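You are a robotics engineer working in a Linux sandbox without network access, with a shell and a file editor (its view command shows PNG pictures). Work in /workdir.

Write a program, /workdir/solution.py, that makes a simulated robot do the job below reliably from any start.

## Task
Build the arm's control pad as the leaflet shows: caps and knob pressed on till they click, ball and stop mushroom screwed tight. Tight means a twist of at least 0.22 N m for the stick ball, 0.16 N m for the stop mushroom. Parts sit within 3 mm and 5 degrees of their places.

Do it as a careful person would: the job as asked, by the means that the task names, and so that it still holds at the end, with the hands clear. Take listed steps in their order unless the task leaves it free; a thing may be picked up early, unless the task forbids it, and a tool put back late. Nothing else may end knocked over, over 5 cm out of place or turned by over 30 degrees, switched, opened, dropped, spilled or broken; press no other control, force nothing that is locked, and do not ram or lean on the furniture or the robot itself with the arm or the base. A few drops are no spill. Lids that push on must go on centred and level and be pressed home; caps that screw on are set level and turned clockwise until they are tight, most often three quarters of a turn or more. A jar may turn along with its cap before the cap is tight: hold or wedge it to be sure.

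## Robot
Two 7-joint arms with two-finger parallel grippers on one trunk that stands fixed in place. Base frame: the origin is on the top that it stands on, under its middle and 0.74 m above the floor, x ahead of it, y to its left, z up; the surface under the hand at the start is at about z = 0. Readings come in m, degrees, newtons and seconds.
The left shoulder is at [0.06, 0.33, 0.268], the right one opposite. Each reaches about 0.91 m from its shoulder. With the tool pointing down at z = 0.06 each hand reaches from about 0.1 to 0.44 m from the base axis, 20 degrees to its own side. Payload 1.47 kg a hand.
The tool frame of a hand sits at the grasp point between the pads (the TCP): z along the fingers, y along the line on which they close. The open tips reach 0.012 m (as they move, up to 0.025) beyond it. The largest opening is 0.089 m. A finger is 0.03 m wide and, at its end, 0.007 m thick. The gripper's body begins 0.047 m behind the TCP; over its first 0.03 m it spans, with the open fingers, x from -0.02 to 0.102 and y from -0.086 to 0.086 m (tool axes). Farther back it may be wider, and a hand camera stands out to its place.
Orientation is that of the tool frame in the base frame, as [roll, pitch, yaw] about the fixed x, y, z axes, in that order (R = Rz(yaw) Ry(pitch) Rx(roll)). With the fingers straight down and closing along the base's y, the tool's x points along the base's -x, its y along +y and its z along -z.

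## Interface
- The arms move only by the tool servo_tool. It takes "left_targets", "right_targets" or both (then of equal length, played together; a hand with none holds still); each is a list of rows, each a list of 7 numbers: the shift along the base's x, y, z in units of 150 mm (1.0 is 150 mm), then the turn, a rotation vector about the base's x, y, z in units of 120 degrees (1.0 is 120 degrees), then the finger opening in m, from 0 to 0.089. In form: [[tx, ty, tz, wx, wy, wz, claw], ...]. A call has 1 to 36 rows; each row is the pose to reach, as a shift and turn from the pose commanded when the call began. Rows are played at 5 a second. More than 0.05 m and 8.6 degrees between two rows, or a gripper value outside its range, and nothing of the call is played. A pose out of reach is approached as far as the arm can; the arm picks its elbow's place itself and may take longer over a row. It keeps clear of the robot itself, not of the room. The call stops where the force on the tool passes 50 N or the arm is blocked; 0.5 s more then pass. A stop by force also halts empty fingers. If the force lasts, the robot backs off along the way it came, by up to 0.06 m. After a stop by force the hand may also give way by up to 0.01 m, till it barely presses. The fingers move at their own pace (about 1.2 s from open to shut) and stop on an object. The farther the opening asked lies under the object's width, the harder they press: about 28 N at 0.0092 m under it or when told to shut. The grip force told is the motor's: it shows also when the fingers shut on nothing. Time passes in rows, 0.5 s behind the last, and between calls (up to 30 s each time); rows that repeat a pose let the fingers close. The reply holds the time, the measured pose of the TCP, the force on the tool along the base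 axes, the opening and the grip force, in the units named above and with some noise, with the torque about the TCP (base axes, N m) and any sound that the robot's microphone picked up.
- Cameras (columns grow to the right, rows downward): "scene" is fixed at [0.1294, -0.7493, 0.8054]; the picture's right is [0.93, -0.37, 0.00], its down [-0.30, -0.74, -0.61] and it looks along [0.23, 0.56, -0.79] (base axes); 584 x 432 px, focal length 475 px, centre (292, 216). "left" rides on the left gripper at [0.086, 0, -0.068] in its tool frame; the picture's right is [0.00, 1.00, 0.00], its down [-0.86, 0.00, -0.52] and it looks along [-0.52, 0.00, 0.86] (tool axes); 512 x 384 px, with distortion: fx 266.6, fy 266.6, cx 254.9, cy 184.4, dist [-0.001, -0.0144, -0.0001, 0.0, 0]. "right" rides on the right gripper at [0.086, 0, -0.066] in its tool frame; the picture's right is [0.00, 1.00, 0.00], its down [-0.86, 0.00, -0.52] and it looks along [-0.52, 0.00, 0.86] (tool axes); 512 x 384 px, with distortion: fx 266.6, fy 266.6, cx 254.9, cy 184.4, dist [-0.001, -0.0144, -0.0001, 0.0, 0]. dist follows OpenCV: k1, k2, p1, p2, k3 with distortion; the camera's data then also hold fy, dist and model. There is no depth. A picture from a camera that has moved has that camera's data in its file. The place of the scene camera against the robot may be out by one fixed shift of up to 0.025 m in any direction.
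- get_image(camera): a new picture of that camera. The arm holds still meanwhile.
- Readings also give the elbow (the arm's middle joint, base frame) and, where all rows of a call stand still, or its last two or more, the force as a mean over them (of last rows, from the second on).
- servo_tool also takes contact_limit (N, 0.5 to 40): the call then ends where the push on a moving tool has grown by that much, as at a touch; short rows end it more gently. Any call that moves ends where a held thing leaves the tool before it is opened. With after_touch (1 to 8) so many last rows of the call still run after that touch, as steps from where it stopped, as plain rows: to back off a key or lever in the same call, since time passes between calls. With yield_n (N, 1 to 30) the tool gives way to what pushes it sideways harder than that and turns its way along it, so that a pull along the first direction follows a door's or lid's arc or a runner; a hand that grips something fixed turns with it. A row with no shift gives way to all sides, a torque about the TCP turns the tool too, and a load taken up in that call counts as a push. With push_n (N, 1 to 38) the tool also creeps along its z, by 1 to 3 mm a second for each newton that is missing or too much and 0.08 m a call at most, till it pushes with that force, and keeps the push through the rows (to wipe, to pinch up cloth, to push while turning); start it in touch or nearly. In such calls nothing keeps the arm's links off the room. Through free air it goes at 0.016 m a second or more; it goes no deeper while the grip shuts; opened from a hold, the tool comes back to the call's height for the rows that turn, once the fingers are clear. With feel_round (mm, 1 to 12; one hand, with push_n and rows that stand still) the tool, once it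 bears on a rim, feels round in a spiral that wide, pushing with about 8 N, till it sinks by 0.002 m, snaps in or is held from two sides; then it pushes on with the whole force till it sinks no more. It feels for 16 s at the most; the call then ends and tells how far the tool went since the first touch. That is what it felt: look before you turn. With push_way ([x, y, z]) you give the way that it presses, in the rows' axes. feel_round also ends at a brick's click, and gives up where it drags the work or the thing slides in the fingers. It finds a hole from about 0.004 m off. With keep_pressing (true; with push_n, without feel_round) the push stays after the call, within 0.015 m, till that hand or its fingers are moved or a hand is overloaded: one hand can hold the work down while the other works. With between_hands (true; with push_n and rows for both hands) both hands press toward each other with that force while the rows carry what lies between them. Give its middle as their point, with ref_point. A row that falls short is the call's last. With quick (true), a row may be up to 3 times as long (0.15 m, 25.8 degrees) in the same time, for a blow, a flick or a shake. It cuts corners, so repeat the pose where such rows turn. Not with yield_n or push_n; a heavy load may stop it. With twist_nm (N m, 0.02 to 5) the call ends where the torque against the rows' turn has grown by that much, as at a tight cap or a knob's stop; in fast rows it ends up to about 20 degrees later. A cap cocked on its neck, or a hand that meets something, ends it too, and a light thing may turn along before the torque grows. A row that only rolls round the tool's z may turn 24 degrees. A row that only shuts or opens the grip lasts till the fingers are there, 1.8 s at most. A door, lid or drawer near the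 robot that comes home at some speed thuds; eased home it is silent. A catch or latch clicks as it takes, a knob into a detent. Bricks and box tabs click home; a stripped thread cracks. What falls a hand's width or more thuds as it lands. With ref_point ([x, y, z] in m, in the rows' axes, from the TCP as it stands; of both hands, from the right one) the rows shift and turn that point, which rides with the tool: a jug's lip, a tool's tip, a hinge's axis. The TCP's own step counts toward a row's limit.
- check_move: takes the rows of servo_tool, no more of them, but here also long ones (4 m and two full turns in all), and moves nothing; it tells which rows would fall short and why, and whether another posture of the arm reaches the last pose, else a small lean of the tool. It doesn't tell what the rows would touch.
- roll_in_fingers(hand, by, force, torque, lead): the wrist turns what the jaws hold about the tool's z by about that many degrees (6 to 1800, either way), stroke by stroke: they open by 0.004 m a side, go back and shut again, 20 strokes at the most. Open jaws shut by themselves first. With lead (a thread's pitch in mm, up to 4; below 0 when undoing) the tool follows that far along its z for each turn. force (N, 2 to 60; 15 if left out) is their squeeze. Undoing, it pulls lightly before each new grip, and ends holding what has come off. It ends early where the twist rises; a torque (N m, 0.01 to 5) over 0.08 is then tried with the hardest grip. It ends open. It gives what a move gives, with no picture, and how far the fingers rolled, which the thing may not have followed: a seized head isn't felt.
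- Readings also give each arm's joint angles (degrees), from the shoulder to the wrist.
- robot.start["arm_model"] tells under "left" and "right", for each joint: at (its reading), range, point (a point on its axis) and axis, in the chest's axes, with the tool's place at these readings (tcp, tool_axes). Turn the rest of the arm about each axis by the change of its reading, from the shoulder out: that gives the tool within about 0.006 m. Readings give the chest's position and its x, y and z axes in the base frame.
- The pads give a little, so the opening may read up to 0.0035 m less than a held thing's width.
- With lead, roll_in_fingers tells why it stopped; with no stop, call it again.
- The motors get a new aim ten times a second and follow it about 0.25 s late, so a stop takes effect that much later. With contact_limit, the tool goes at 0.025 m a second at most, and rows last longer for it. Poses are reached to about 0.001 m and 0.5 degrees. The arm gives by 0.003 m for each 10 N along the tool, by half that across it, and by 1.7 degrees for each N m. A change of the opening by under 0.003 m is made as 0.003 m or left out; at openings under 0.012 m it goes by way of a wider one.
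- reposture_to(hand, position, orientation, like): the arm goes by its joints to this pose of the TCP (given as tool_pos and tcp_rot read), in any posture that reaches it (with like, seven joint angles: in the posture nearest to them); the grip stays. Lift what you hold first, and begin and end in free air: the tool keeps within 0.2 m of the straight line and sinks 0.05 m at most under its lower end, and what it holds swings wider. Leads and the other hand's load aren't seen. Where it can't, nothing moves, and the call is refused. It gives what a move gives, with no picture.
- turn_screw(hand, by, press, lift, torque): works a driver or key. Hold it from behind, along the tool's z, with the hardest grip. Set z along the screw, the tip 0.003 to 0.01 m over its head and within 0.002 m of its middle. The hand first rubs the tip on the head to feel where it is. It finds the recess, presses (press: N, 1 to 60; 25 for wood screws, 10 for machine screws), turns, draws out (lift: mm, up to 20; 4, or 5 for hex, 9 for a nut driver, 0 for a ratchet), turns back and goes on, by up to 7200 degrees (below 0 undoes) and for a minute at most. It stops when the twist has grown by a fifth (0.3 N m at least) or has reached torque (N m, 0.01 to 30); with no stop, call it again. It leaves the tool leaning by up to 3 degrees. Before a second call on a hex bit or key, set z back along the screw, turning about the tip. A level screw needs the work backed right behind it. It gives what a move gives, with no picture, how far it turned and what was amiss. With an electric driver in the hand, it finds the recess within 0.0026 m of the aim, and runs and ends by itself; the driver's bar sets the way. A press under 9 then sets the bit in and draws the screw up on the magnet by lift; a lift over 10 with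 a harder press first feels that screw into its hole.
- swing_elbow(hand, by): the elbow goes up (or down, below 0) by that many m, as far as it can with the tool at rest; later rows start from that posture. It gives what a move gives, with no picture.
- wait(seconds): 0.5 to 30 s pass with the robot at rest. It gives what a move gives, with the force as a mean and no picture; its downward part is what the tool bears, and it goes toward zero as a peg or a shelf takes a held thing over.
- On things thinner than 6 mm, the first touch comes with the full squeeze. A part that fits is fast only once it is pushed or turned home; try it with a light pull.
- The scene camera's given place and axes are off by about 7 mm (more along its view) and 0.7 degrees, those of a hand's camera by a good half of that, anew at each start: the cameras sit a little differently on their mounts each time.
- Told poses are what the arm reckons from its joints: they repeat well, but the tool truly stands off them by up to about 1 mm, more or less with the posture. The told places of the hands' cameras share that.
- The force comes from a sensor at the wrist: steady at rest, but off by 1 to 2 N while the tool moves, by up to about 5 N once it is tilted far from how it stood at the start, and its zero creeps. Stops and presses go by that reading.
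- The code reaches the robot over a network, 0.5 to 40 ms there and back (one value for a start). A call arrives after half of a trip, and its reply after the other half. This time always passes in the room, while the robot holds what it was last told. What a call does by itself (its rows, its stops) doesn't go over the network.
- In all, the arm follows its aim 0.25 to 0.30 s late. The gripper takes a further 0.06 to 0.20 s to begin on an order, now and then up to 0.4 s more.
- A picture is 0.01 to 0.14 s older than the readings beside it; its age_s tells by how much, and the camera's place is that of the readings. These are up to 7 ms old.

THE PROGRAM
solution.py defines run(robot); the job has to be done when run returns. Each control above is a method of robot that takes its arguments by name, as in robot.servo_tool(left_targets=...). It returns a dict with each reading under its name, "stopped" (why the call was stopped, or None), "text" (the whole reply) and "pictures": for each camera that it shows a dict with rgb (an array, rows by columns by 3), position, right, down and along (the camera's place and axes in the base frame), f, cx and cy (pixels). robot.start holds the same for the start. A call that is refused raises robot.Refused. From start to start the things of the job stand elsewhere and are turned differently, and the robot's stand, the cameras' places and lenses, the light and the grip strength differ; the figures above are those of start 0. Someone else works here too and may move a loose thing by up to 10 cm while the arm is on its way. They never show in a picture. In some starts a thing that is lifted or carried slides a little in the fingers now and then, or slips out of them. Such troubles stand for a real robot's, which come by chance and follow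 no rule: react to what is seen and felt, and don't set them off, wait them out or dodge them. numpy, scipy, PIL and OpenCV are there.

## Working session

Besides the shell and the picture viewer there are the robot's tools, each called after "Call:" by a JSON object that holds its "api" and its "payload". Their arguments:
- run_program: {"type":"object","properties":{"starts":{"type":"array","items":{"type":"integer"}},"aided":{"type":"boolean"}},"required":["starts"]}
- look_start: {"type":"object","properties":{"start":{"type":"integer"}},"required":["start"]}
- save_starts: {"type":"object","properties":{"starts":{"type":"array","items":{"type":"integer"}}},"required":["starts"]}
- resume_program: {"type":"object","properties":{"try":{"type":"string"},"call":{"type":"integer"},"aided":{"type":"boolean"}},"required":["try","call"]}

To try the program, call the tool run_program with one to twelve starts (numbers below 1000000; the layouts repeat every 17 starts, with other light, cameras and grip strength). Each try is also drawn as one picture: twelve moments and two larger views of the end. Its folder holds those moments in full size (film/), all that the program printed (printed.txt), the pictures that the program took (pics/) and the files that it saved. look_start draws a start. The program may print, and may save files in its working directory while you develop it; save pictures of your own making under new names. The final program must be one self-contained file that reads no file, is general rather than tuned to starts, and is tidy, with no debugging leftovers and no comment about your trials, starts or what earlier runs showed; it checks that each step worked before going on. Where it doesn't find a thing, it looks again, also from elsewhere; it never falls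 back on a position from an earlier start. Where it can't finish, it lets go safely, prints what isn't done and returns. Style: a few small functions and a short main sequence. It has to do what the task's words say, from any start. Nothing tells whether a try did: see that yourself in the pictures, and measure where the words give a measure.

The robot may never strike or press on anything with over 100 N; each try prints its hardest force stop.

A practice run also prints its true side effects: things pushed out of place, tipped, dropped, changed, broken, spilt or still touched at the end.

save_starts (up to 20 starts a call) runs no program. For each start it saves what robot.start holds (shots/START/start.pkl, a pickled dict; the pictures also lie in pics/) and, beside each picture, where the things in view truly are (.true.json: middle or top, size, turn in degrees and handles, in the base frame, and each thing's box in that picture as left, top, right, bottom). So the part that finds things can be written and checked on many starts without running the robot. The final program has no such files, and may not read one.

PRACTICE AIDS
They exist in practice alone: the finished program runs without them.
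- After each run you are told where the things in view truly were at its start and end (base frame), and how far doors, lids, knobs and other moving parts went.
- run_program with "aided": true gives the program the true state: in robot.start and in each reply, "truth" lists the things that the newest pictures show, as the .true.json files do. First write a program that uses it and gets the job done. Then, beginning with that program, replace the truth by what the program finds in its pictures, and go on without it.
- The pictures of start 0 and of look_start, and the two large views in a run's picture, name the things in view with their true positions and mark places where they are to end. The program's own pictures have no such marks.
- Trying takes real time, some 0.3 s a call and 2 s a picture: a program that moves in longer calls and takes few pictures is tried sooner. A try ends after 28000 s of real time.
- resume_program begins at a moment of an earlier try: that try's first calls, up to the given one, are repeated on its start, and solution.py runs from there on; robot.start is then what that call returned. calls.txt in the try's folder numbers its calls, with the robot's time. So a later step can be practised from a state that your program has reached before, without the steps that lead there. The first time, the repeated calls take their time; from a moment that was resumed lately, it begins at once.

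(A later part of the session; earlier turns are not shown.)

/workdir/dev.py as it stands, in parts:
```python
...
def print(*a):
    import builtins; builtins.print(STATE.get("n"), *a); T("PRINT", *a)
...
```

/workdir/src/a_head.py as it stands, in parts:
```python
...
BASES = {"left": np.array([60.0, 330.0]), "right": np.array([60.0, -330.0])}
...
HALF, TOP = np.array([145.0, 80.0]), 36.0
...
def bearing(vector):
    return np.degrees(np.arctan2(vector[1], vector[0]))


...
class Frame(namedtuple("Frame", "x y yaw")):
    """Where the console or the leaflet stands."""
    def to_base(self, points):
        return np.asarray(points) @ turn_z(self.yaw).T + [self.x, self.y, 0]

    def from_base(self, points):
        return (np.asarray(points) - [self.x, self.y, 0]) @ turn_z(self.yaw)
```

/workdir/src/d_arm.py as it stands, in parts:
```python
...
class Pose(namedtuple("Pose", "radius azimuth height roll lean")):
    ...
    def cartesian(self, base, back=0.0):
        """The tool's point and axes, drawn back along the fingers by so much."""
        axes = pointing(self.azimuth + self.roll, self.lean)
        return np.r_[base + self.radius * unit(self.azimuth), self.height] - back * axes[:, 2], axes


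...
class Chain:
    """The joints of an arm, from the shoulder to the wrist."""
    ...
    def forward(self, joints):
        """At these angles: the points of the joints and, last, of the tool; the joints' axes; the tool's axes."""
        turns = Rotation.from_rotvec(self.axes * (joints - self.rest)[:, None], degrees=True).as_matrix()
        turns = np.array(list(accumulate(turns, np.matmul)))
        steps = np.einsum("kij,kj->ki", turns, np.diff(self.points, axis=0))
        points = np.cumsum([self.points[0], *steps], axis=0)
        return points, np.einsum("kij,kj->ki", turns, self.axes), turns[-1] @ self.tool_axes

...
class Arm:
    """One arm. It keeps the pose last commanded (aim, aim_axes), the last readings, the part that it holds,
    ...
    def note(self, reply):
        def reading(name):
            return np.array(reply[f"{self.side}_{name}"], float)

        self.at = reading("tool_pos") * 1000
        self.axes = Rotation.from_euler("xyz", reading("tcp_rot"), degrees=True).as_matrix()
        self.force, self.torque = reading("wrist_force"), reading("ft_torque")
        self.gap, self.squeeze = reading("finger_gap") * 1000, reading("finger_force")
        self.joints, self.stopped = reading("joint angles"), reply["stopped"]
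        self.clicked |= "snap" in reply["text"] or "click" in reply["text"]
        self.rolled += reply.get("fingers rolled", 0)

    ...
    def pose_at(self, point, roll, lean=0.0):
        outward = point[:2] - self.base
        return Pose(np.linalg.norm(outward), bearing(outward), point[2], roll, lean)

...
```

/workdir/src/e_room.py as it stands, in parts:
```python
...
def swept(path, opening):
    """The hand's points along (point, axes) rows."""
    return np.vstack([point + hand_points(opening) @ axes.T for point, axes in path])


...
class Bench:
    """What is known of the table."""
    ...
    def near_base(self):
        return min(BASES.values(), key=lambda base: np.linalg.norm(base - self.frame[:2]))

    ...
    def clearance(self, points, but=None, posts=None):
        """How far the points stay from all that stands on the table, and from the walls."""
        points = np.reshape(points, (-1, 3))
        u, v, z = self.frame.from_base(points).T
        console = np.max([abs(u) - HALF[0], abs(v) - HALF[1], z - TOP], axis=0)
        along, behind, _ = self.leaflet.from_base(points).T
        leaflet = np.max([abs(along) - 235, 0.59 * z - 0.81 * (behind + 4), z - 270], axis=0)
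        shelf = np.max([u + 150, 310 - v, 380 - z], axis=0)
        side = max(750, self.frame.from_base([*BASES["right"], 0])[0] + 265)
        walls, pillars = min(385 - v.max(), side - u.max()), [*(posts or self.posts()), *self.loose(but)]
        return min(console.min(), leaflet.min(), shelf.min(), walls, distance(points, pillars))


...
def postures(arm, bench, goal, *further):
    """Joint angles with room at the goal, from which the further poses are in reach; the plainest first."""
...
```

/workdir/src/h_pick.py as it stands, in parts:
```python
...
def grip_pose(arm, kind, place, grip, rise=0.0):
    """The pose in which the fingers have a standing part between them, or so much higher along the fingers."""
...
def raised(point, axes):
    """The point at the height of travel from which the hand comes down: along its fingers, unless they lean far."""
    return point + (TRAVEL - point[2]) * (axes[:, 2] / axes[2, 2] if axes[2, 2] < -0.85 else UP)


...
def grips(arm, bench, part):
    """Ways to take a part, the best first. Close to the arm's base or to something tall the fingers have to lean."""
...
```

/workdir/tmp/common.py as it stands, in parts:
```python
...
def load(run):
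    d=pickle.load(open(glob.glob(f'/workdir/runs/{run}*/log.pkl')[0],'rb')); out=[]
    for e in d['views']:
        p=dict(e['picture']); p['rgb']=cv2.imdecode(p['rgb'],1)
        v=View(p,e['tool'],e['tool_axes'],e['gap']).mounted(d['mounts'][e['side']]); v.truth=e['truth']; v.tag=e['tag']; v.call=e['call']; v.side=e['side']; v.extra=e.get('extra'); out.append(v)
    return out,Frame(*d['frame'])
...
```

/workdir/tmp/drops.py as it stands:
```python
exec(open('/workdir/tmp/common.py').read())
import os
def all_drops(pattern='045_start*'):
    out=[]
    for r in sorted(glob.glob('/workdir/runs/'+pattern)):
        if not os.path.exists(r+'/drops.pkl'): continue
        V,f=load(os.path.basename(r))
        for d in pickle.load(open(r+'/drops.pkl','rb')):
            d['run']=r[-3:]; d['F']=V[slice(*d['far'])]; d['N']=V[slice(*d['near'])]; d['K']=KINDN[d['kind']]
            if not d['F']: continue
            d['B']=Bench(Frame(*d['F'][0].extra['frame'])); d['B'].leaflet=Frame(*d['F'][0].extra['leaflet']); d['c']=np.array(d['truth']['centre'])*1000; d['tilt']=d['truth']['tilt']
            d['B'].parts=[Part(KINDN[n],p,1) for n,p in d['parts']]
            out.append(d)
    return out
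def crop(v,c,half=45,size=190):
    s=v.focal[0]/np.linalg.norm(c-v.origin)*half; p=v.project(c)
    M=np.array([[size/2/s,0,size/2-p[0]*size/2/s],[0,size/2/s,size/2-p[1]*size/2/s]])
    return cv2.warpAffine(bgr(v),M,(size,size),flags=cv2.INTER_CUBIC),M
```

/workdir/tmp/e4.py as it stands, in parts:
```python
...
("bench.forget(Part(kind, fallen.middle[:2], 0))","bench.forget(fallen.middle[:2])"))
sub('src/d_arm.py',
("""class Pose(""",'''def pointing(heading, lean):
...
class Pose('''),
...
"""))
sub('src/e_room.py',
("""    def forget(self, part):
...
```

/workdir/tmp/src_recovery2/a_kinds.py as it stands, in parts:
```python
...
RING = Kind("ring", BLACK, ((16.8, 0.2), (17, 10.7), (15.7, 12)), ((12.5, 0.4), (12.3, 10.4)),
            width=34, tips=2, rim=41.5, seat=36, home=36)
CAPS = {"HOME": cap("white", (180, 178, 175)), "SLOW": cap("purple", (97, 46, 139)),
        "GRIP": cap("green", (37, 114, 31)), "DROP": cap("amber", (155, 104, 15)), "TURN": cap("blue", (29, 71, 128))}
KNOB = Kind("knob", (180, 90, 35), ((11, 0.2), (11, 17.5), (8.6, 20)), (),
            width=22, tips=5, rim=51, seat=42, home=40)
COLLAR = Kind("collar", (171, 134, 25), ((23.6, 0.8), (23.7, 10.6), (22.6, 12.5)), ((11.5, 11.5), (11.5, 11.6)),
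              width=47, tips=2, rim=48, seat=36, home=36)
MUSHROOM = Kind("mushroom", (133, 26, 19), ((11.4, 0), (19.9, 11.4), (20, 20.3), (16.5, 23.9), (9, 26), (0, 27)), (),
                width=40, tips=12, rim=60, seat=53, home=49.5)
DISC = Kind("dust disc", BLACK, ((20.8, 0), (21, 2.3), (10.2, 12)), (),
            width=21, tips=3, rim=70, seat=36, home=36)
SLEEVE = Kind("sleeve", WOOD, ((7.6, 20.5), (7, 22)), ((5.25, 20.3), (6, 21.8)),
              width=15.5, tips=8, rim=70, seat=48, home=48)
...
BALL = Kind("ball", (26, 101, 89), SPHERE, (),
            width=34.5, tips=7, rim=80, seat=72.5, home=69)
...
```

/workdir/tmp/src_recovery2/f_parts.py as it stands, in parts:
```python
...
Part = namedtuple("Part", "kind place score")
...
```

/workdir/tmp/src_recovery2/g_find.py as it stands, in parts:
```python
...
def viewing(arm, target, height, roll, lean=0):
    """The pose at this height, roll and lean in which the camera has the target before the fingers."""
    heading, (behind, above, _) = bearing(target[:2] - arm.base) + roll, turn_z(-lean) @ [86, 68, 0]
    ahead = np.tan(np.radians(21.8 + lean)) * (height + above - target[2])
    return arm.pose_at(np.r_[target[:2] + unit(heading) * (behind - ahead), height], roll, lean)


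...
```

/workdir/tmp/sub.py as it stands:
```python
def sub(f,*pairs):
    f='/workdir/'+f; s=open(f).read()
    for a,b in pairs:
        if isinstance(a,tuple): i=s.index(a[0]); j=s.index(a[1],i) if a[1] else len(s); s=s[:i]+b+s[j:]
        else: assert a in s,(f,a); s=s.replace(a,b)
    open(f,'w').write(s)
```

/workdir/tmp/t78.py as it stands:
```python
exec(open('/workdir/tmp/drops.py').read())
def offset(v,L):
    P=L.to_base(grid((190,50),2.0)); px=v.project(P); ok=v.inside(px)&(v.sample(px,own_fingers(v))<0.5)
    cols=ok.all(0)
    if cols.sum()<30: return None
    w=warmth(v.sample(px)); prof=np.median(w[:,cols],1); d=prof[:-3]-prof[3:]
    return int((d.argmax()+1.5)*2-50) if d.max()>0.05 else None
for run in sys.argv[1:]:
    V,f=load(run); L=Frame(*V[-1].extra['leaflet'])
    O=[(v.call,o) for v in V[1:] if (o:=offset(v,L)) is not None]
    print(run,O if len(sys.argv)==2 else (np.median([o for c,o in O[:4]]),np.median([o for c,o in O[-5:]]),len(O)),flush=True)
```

View /workdir/tmp/a.png

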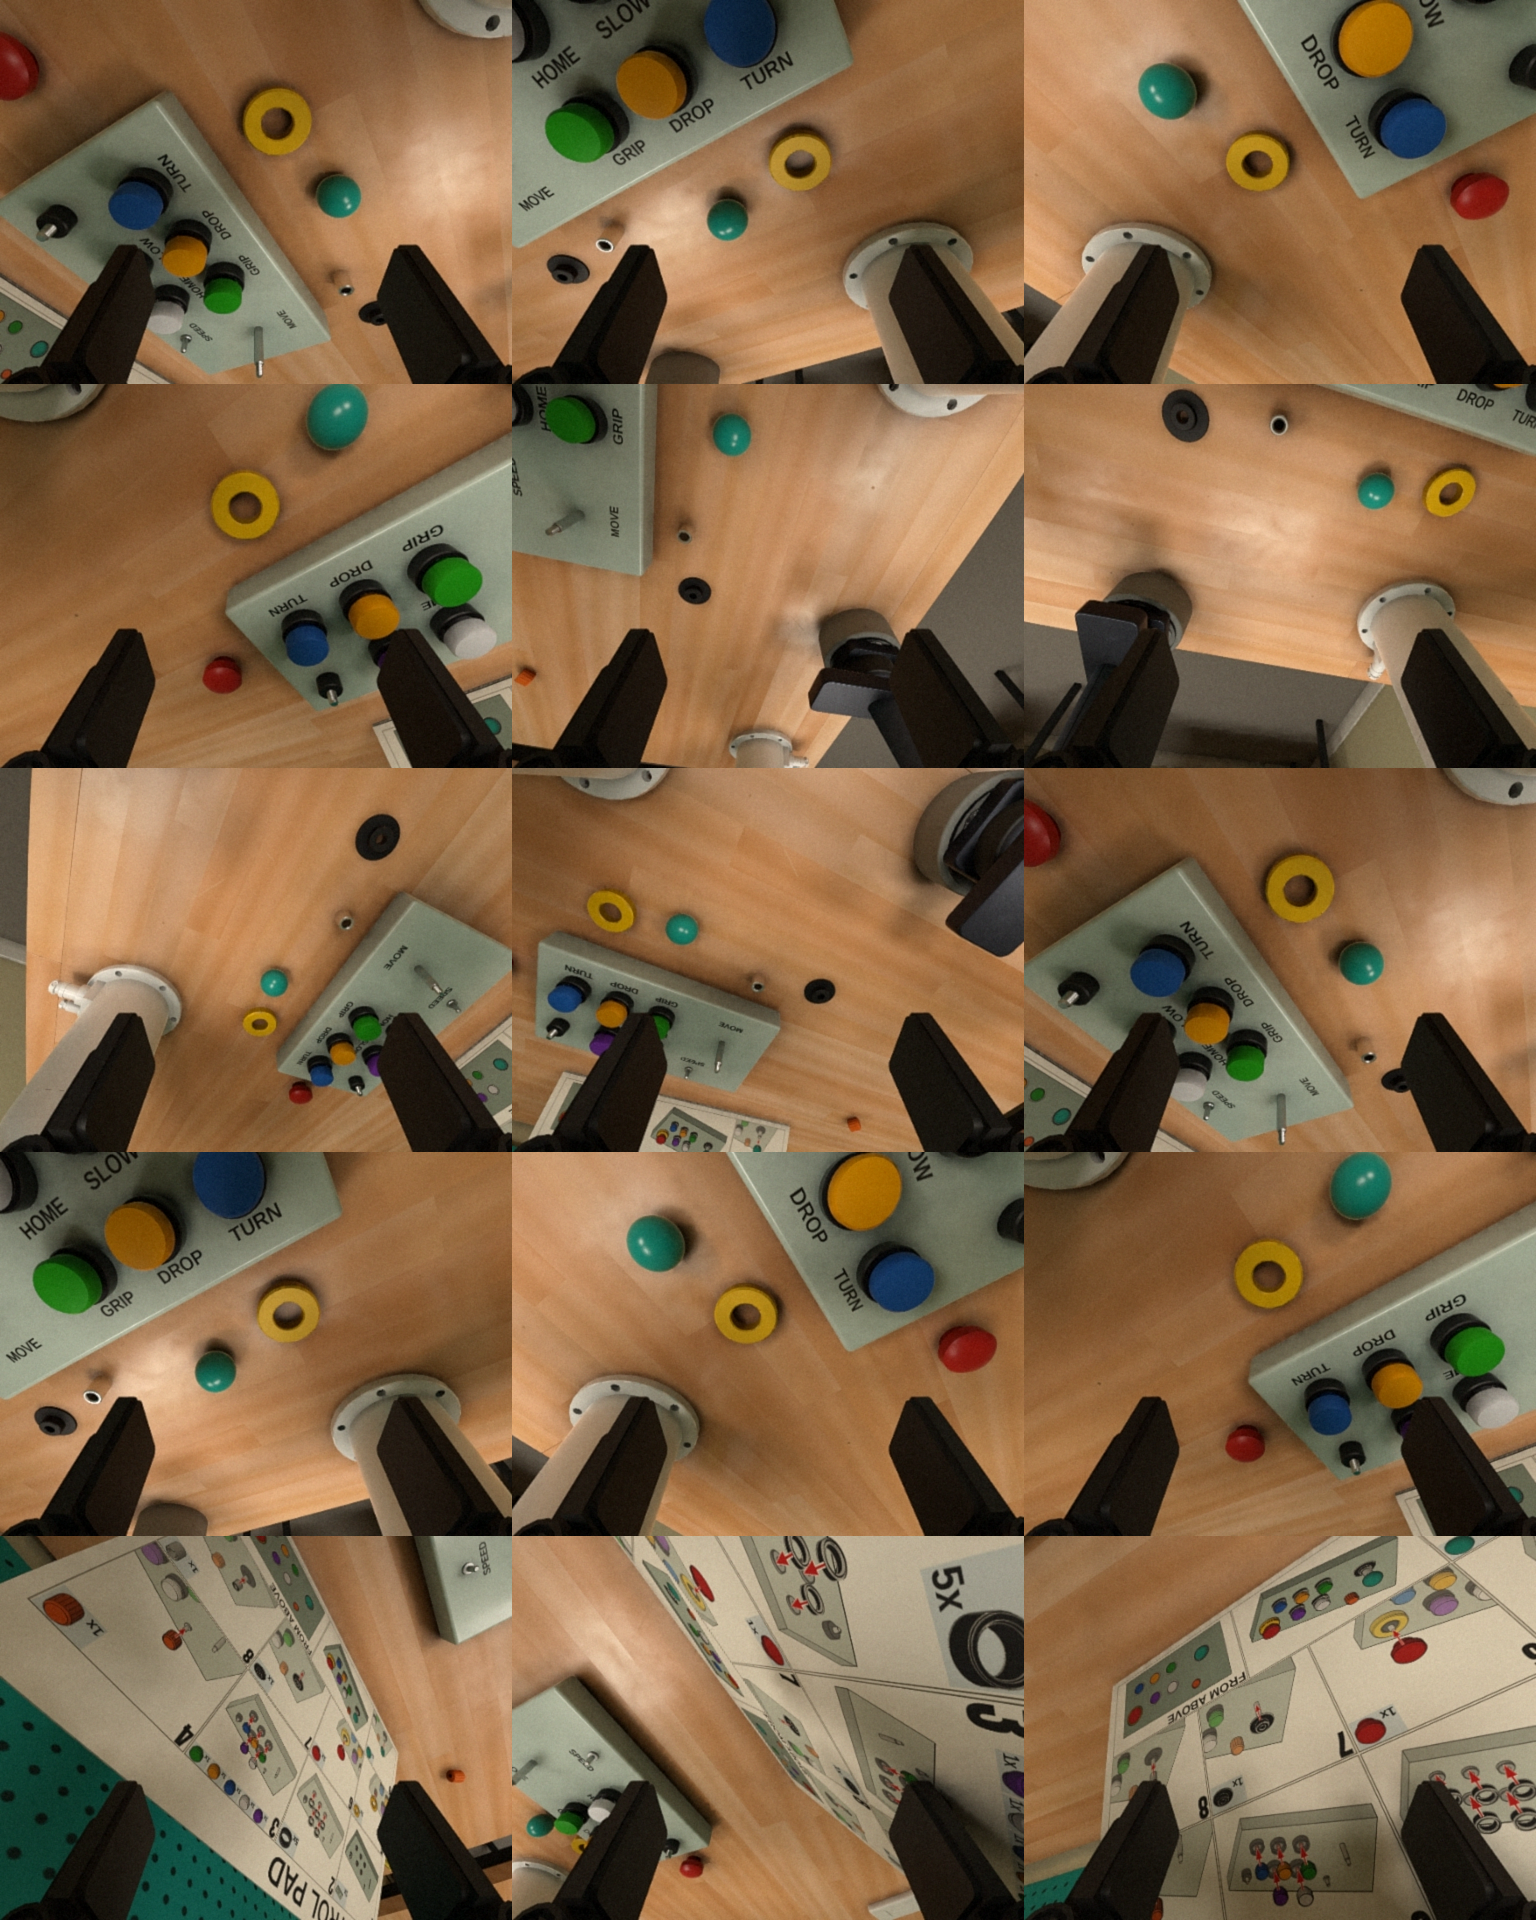

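```bash
cd /workdir; export OMP_NUM_THREADS=1; awk '/^532 /{p=1} /^542 /{p=0} p' runs/052_start814/trace.txt | grep "      J"; cat > tmp/t79.py <<'E'
exec(open('/workdir/tmp/drops.py').read())
import re
V,f=load('052_start814'); B=Bench(Frame(*V[-1].extra['frame'])); B.leaflet=Frame(*V[-1].extra['leaflet'])
T=open('runs/052_start814/trace.txt').read().split('\n'); J={}
for a,b in pairwise(T):
    if b.startswith('      J'): J[int(a.split()[0])]=np.array(re.findall(r'-?\d+\.',b.split('off')[0]),float)
ch=Chain(pickle.load(open('shots/15/start.pkl','rb')),'right')
for a,b in pairwise([532,533,535,536,537,538,540]):
    out=[]
    for j in np.linspace(J[a],J[b],11):
        p,_,ax=ch.forward(j); P=swept([(p[-1],ax)],89); al,be,z=B.leaflet.from_base(P).T
        out.append(np.max([abs(al)-235,0.59*z-0.81*(be+4),z-270],axis=0).min())
    print(a,b,np.round(out))
E
python3 tmp/t79.py; timeout 500 python3 tmp/t78.py $(ls -d runs/0{41,42,49,50,51,52}_*/log.pkl | cut -d/ -f2)
```

```text
      J [ 12. -16.   0. 123.  -1.  74.   0.] off [0.58 0.03 0.4 ]
      J [ 14.  26.  -2.  70.   1.  84. 135.] off [ 0.09  0.24 -0.3 ]
      J [  9.  -1.   4. 114.   0.  67.  68.] off [-0.12 -0.13  0.27]
      J [ 13. -27.   0. 158.   0.  49.  -0.] off [-0.54  0.26  0.  ]
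      J [ 17.   2.  -1. 117.  -0.  61. -22.] off [-0.9  -0.76 -0.1 ]
      J [ 17.  30.   3.  77.  -2.  73. -44.] off [-0.45  0.14  0.2 ]
      J [  19.   30.    1.   77.   -0.   73. -135.] off [-0.82 -0.37 -0.1 ]
532 533 [204. 192. 177. 167. 159. 140. 122. 106.  89.  71.  57.]
533 535 [ 57.  62.  68.  75.  83.  92.  99. 106. 114. 123. 131.]
535 536 [131. 140. 149. 152. 155. 160. 165. 172. 180. 187. 192.]
536 537 [192. 184. 176. 168. 159. 151. 142. 133. 124. 115. 106.]
537 538 [106.  97.  89.  81.  71.  60.  49.  38.  28.  17.   7.]
538 540 [ 7.  6.  7.  8.  7.  7.  8. 10. 13. 17. 22.]
049_start801 (np.float64(-1.0), np.float64(-1.0), 15)
049_start802 (np.float64(0.0), np.float64(1.0), 71)
049_start803 (np.float64(-1.0), np.float64(-5.0), 130)
049_start804 (np.float64(1.0), np.float64(1.0), 28)
049_start805 (np.float64(0.0), np.float64(1.0), 75)
049_start806 (np.float64(-1.0), np.float64(3.0), 90)
050_start801 (np.float64(-1.0), np.float64(-1.0), 73)
050_start804 (np.float64(1.0), np.float64(-1.0), 42)
050_start807 (np.float64(1.0), np.float64(3.0), 87)
050_start808 (np.float64(0.0), np.float64(1.0), 38)
050_start809 (np.float64(-1.0), np.float64(-1.0), 99)
050_start810 (np.float64(0.0), np.float64(-5.0), 73)
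051_start808 (np.float64(0.0), np.float64(-1.0), 37)
051_start809 (np.float64(1.0), np.float64(1.0), 56)
051_start811 (np.float64(1.0), np.float64(5.0), 35)
051_start812 (np.float64(1.0), np.float64(-9.0), 61)
051_start813 (np.float64(-1.0), np.float64(3.0), 116)
051_start814 (np.float64(0.0), np.float64(-1.0), 120)
051_start815 (np.float64(1.0), np.float64(3.0), 93)
052_start811 (np.float64(-1.0), np.float64(11.0), 107)
052_start814 (np.float64(0.0), np.float64(23.0), 78)
052_start817 (np.float64(-1.0), np.float64(-3.0), 68)
052_start822 (np.float64(0.0), np.float64(1.0), 126)ls: cannot access 'runs/041_*/log.pkl': No such file or directory
ls: cannot access 'runs/042_*/log.pkl': No such file or directory
```

```bash
cd /workdir; export OMP_NUM_THREADS=1; cat > tmp/t80.py <<'E'
exec(open('/workdir/tmp/common.py').read())
class R:
    class Refused(Exception): pass
NAMES={'button ring':RING,'button cap':CAPS['SLOW'],'speed knob':KNOB,'stop collar':COLLAR,'stop mushroom':MUSHROOM,'dust disc':DISC,'stick sleeve':SLEEVE,'stick ball':BALL}
res={}
for s in range(17):
    things={}
    for f in glob.glob(f'shots/{s}/pics/*.true.json')+glob.glob(f'shots/{s+17}/pics/*.true.json'):
        for x in [v for v in json.load(open(f)).values() if isinstance(v,list)][0]:
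            if f.startswith(f'shots/{s}/') or x['name']=='leaflet': things[(x['name'],tuple(np.round(x['centre'],2)))]=x
    st=pickle.load(open(f'shots/{s}/start.pkl','rb')); T=list(things.values())
    c=[x for x in T if 'console' in x['name']][0]; yaw=lambda c:c.get('turn',c.get('yaw'))
    B=Bench(Frame(c['centre'][0]*1000,c['centre'][1]*1000,yaw(c)))
    L=[x for x in T if x['name']=='leaflet']
    if L: L=Frame(L[0]['centre'][0]*1000,L[0]['centre'][1]*1000,yaw(L[0])); B.leaflet=Frame(*L.to_base([0,-94,0])[:2],L.yaw)
    r=R(); r.start=st; arms=[Arm(r,x) for x in BASES]; arms[0].other,arms[1].other=arms[::-1]
    arm=next(a for a in arms if a.base is B.near_base())
    arm.other.joints=next(postures(arm.other,B,Pose(330,bearing(B.frame[:2]-arm.other.base),900,180,-100))); p,_,arm.other.axes=arm.other.chain.forward(arm.other.joints); arm.other.at=p[-1]
    B.parts=[Part(NAMES[x['name']],np.array(x['centre'][:2])*1000,1) for x in T if x['name'] in NAMES]
    for p in B.parts:
        al,be,_=B.leaflet.from_base([*p.place,0])
        if be>-130 and abs(al)<360:
            out=None
            for g in grips(arm,B,p):
                pose=grip_pose(arm,p.kind,p.place,g); pt=raised(*pose.cartesian(arm.base))
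                if next(postures(arm,B,arm.pose_at(pt,pose.roll,pose.lean),pose),None) is not None: out=tuple(g); break
            res[s,p.kind.name,round(al),round(be)]=out
    res[s,'calib']=sum(next(postures(arm,B,viewing(arm,B.frame.to_base([0,-15,TOP]),h,roll)),None) is not None for roll in (45,135,225,315) for h in (130,220)),bool(L)
pickle.dump(res,open(sys.argv[1],'wb'))
E
python3 tmp/t80.py tmp/g_old.pkl; python3 - <<'E'
exec(open('/workdir/tmp/sub.py').read())
sub('src/e_room.py',("0.59 * z - 0.81 * (behind + 4), z - 270]","0.5 * z - 0.81 * (behind + 4), z - 280]"))
E
python3 tmp/t80.py tmp/g_new.pkl; python3 - <<'E'
import pickle
a,b=(pickle.load(open(f'/workdir/tmp/g_{n}.pkl','rb')) for n in ('old','new'))
print(len(a),[(k,a[k]) for k in a if k[1]=='calib' or a[k] is None or a[k][1]])
for k in a:
    if a[k]!=b[k]: print(k,a[k],b[k])
E
```

```text
103 [((0, 'dust disc', -236, -12), (300, 10, 0, 22)), ((0, 'calib'), (8, False)), ((1, 'calib'), (8, False)), ((2, 'calib'), (8, False)), ((3, 'calib'), (8, True)), ((4, 'calib'), (8, True)), ((5, 'calib'), (8, False)), ((6, 'calib'), (8, False)), ((7, 'calib'), (8, False)), ((8, 'sleeve', 193, -11), (190, -15, -7, 22)), ((8, 'calib'), (8, False)), ((9, 'calib'), (8, True)), ((10, 'calib'), (8, True)), ((11, 'ring', 77, -28), (170, -10, 0, 22)), ((11, 'purple cap', 207, 59), None), ((11, 'calib'), (8, False)), ((12, 'calib'), (8, True)), ((13, 'collar', 29, -3), None), ((13, 'purple cap', -112, -2), None), ((13, 'calib'), (8, False)), ((14, 'calib'), (8, False)), ((15, 'calib'), (8, False)), ((16, 'calib'), (8, False))]
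(0, 'purple cap', 121, -53) (220, 0, 0, 22) (40, 0, 0, 22)
(1, 'purple cap', -19, -42) (320, 0, 0, 22) (330, 0, 0, 22)
(4, 'purple cap', 278, -12) (170, 0, 0, 22) (180, 0, 0, 22)
(5, 'ring', 78, -48) (230, 0, 0, 22) (90, 0, 0, 22)
(6, 'purple cap', 88, -51) (140, 0, 0, 22) (330, 0, 0, 22)
(7, 'purple cap', 20, -24) (330, 0, 0, 22) (330, 0, 0, 10)
(8, 'sleeve', 193, -11) (190, -15, -7, 22) (190, -20, -7, 22)
(9, 'ring', 6, -60) (220, 0, 0, 22) (120, 0, 0, 22)
(9, 'ball', -71, -68) (160, 0, 0, 22) (130, 0, 0, 22)
(10, 'ring', 270, 32) (100, 0, 0, 22) (90, 0, 0, 22)
(10, 'ring', -83, -63) (200, 0, 0, 22) (210, 0, 0, 22)
(10, 'sleeve', 226, -75) (180, 0, 0, 22) (160, 0, 0, 22)
(11, 'ring', 77, -28) (170, -10, 0, 22) (330, 0, 7, 22)
(12, 'sleeve', 0, -64) (210, 0, 0, 22) (260, 0, 0, 22)
(14, 'purple cap', 47, -63) (180, 0, 0, 22) (210, 0, 0, 22)
(15, 'purple cap', 287, -18) (180, 0, 0, 22) (120, 0, 0, 22)
```

```bash
cd /workdir; export OMP_NUM_THREADS=1; python3 - <<'E'
exec(open('/workdir/tmp/sub.py').read())
sub('src/e_room.py',("""        leaflet = np.max([abs(along) - 235, 0.5 * z - 0.81 * (behind + 4), z - 280], axis=0)
""","""        face = np.minimum(0.59 * z, 0.36 * z + 28) - 0.81 * (behind + 4)  # with more to spare high up
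        leaflet = np.max([abs(along) - 235, face, z - 280], axis=0)
"""))
sub('src/d_arm.py',("""        self.gap, self.squeeze = reading("finger_gap") * 1000, reading("finger_force")
        self.joints, self.stopped = reading("joint angles"), reply["stopped"]
""","""        self.gap, self.joints, self.stopped = reading("finger_gap") * 1000, reading("joint angles"), reply["stopped"]
"""))
E
python3 tmp/t80.py tmp/g_new.pkl; python3 - <<'E'
import pickle
a,b=(pickle.load(open(f'/workdir/tmp/g_{n}.pkl','rb')) for n in ('old','new'))
for k in a:
    if a[k]!=b[k]: print(k,a[k],b[k])
E
: > devopt.py; ./build.sh final; python3 tmp/lint.py | tail -4; awk 'length>120' solution.py; cp solution.py tmp/final_053.py; grep -n "squeeze" dev.py
```

```text
(12, 'ring', -297, 36) (220, 0, 0, 22) (230, 0, 0, 22)
1649 solution.py
undefined []
unused {'run'}
unused methods ['__init__', '__init__', '__init__', '__init__']
unused attrs set()
```

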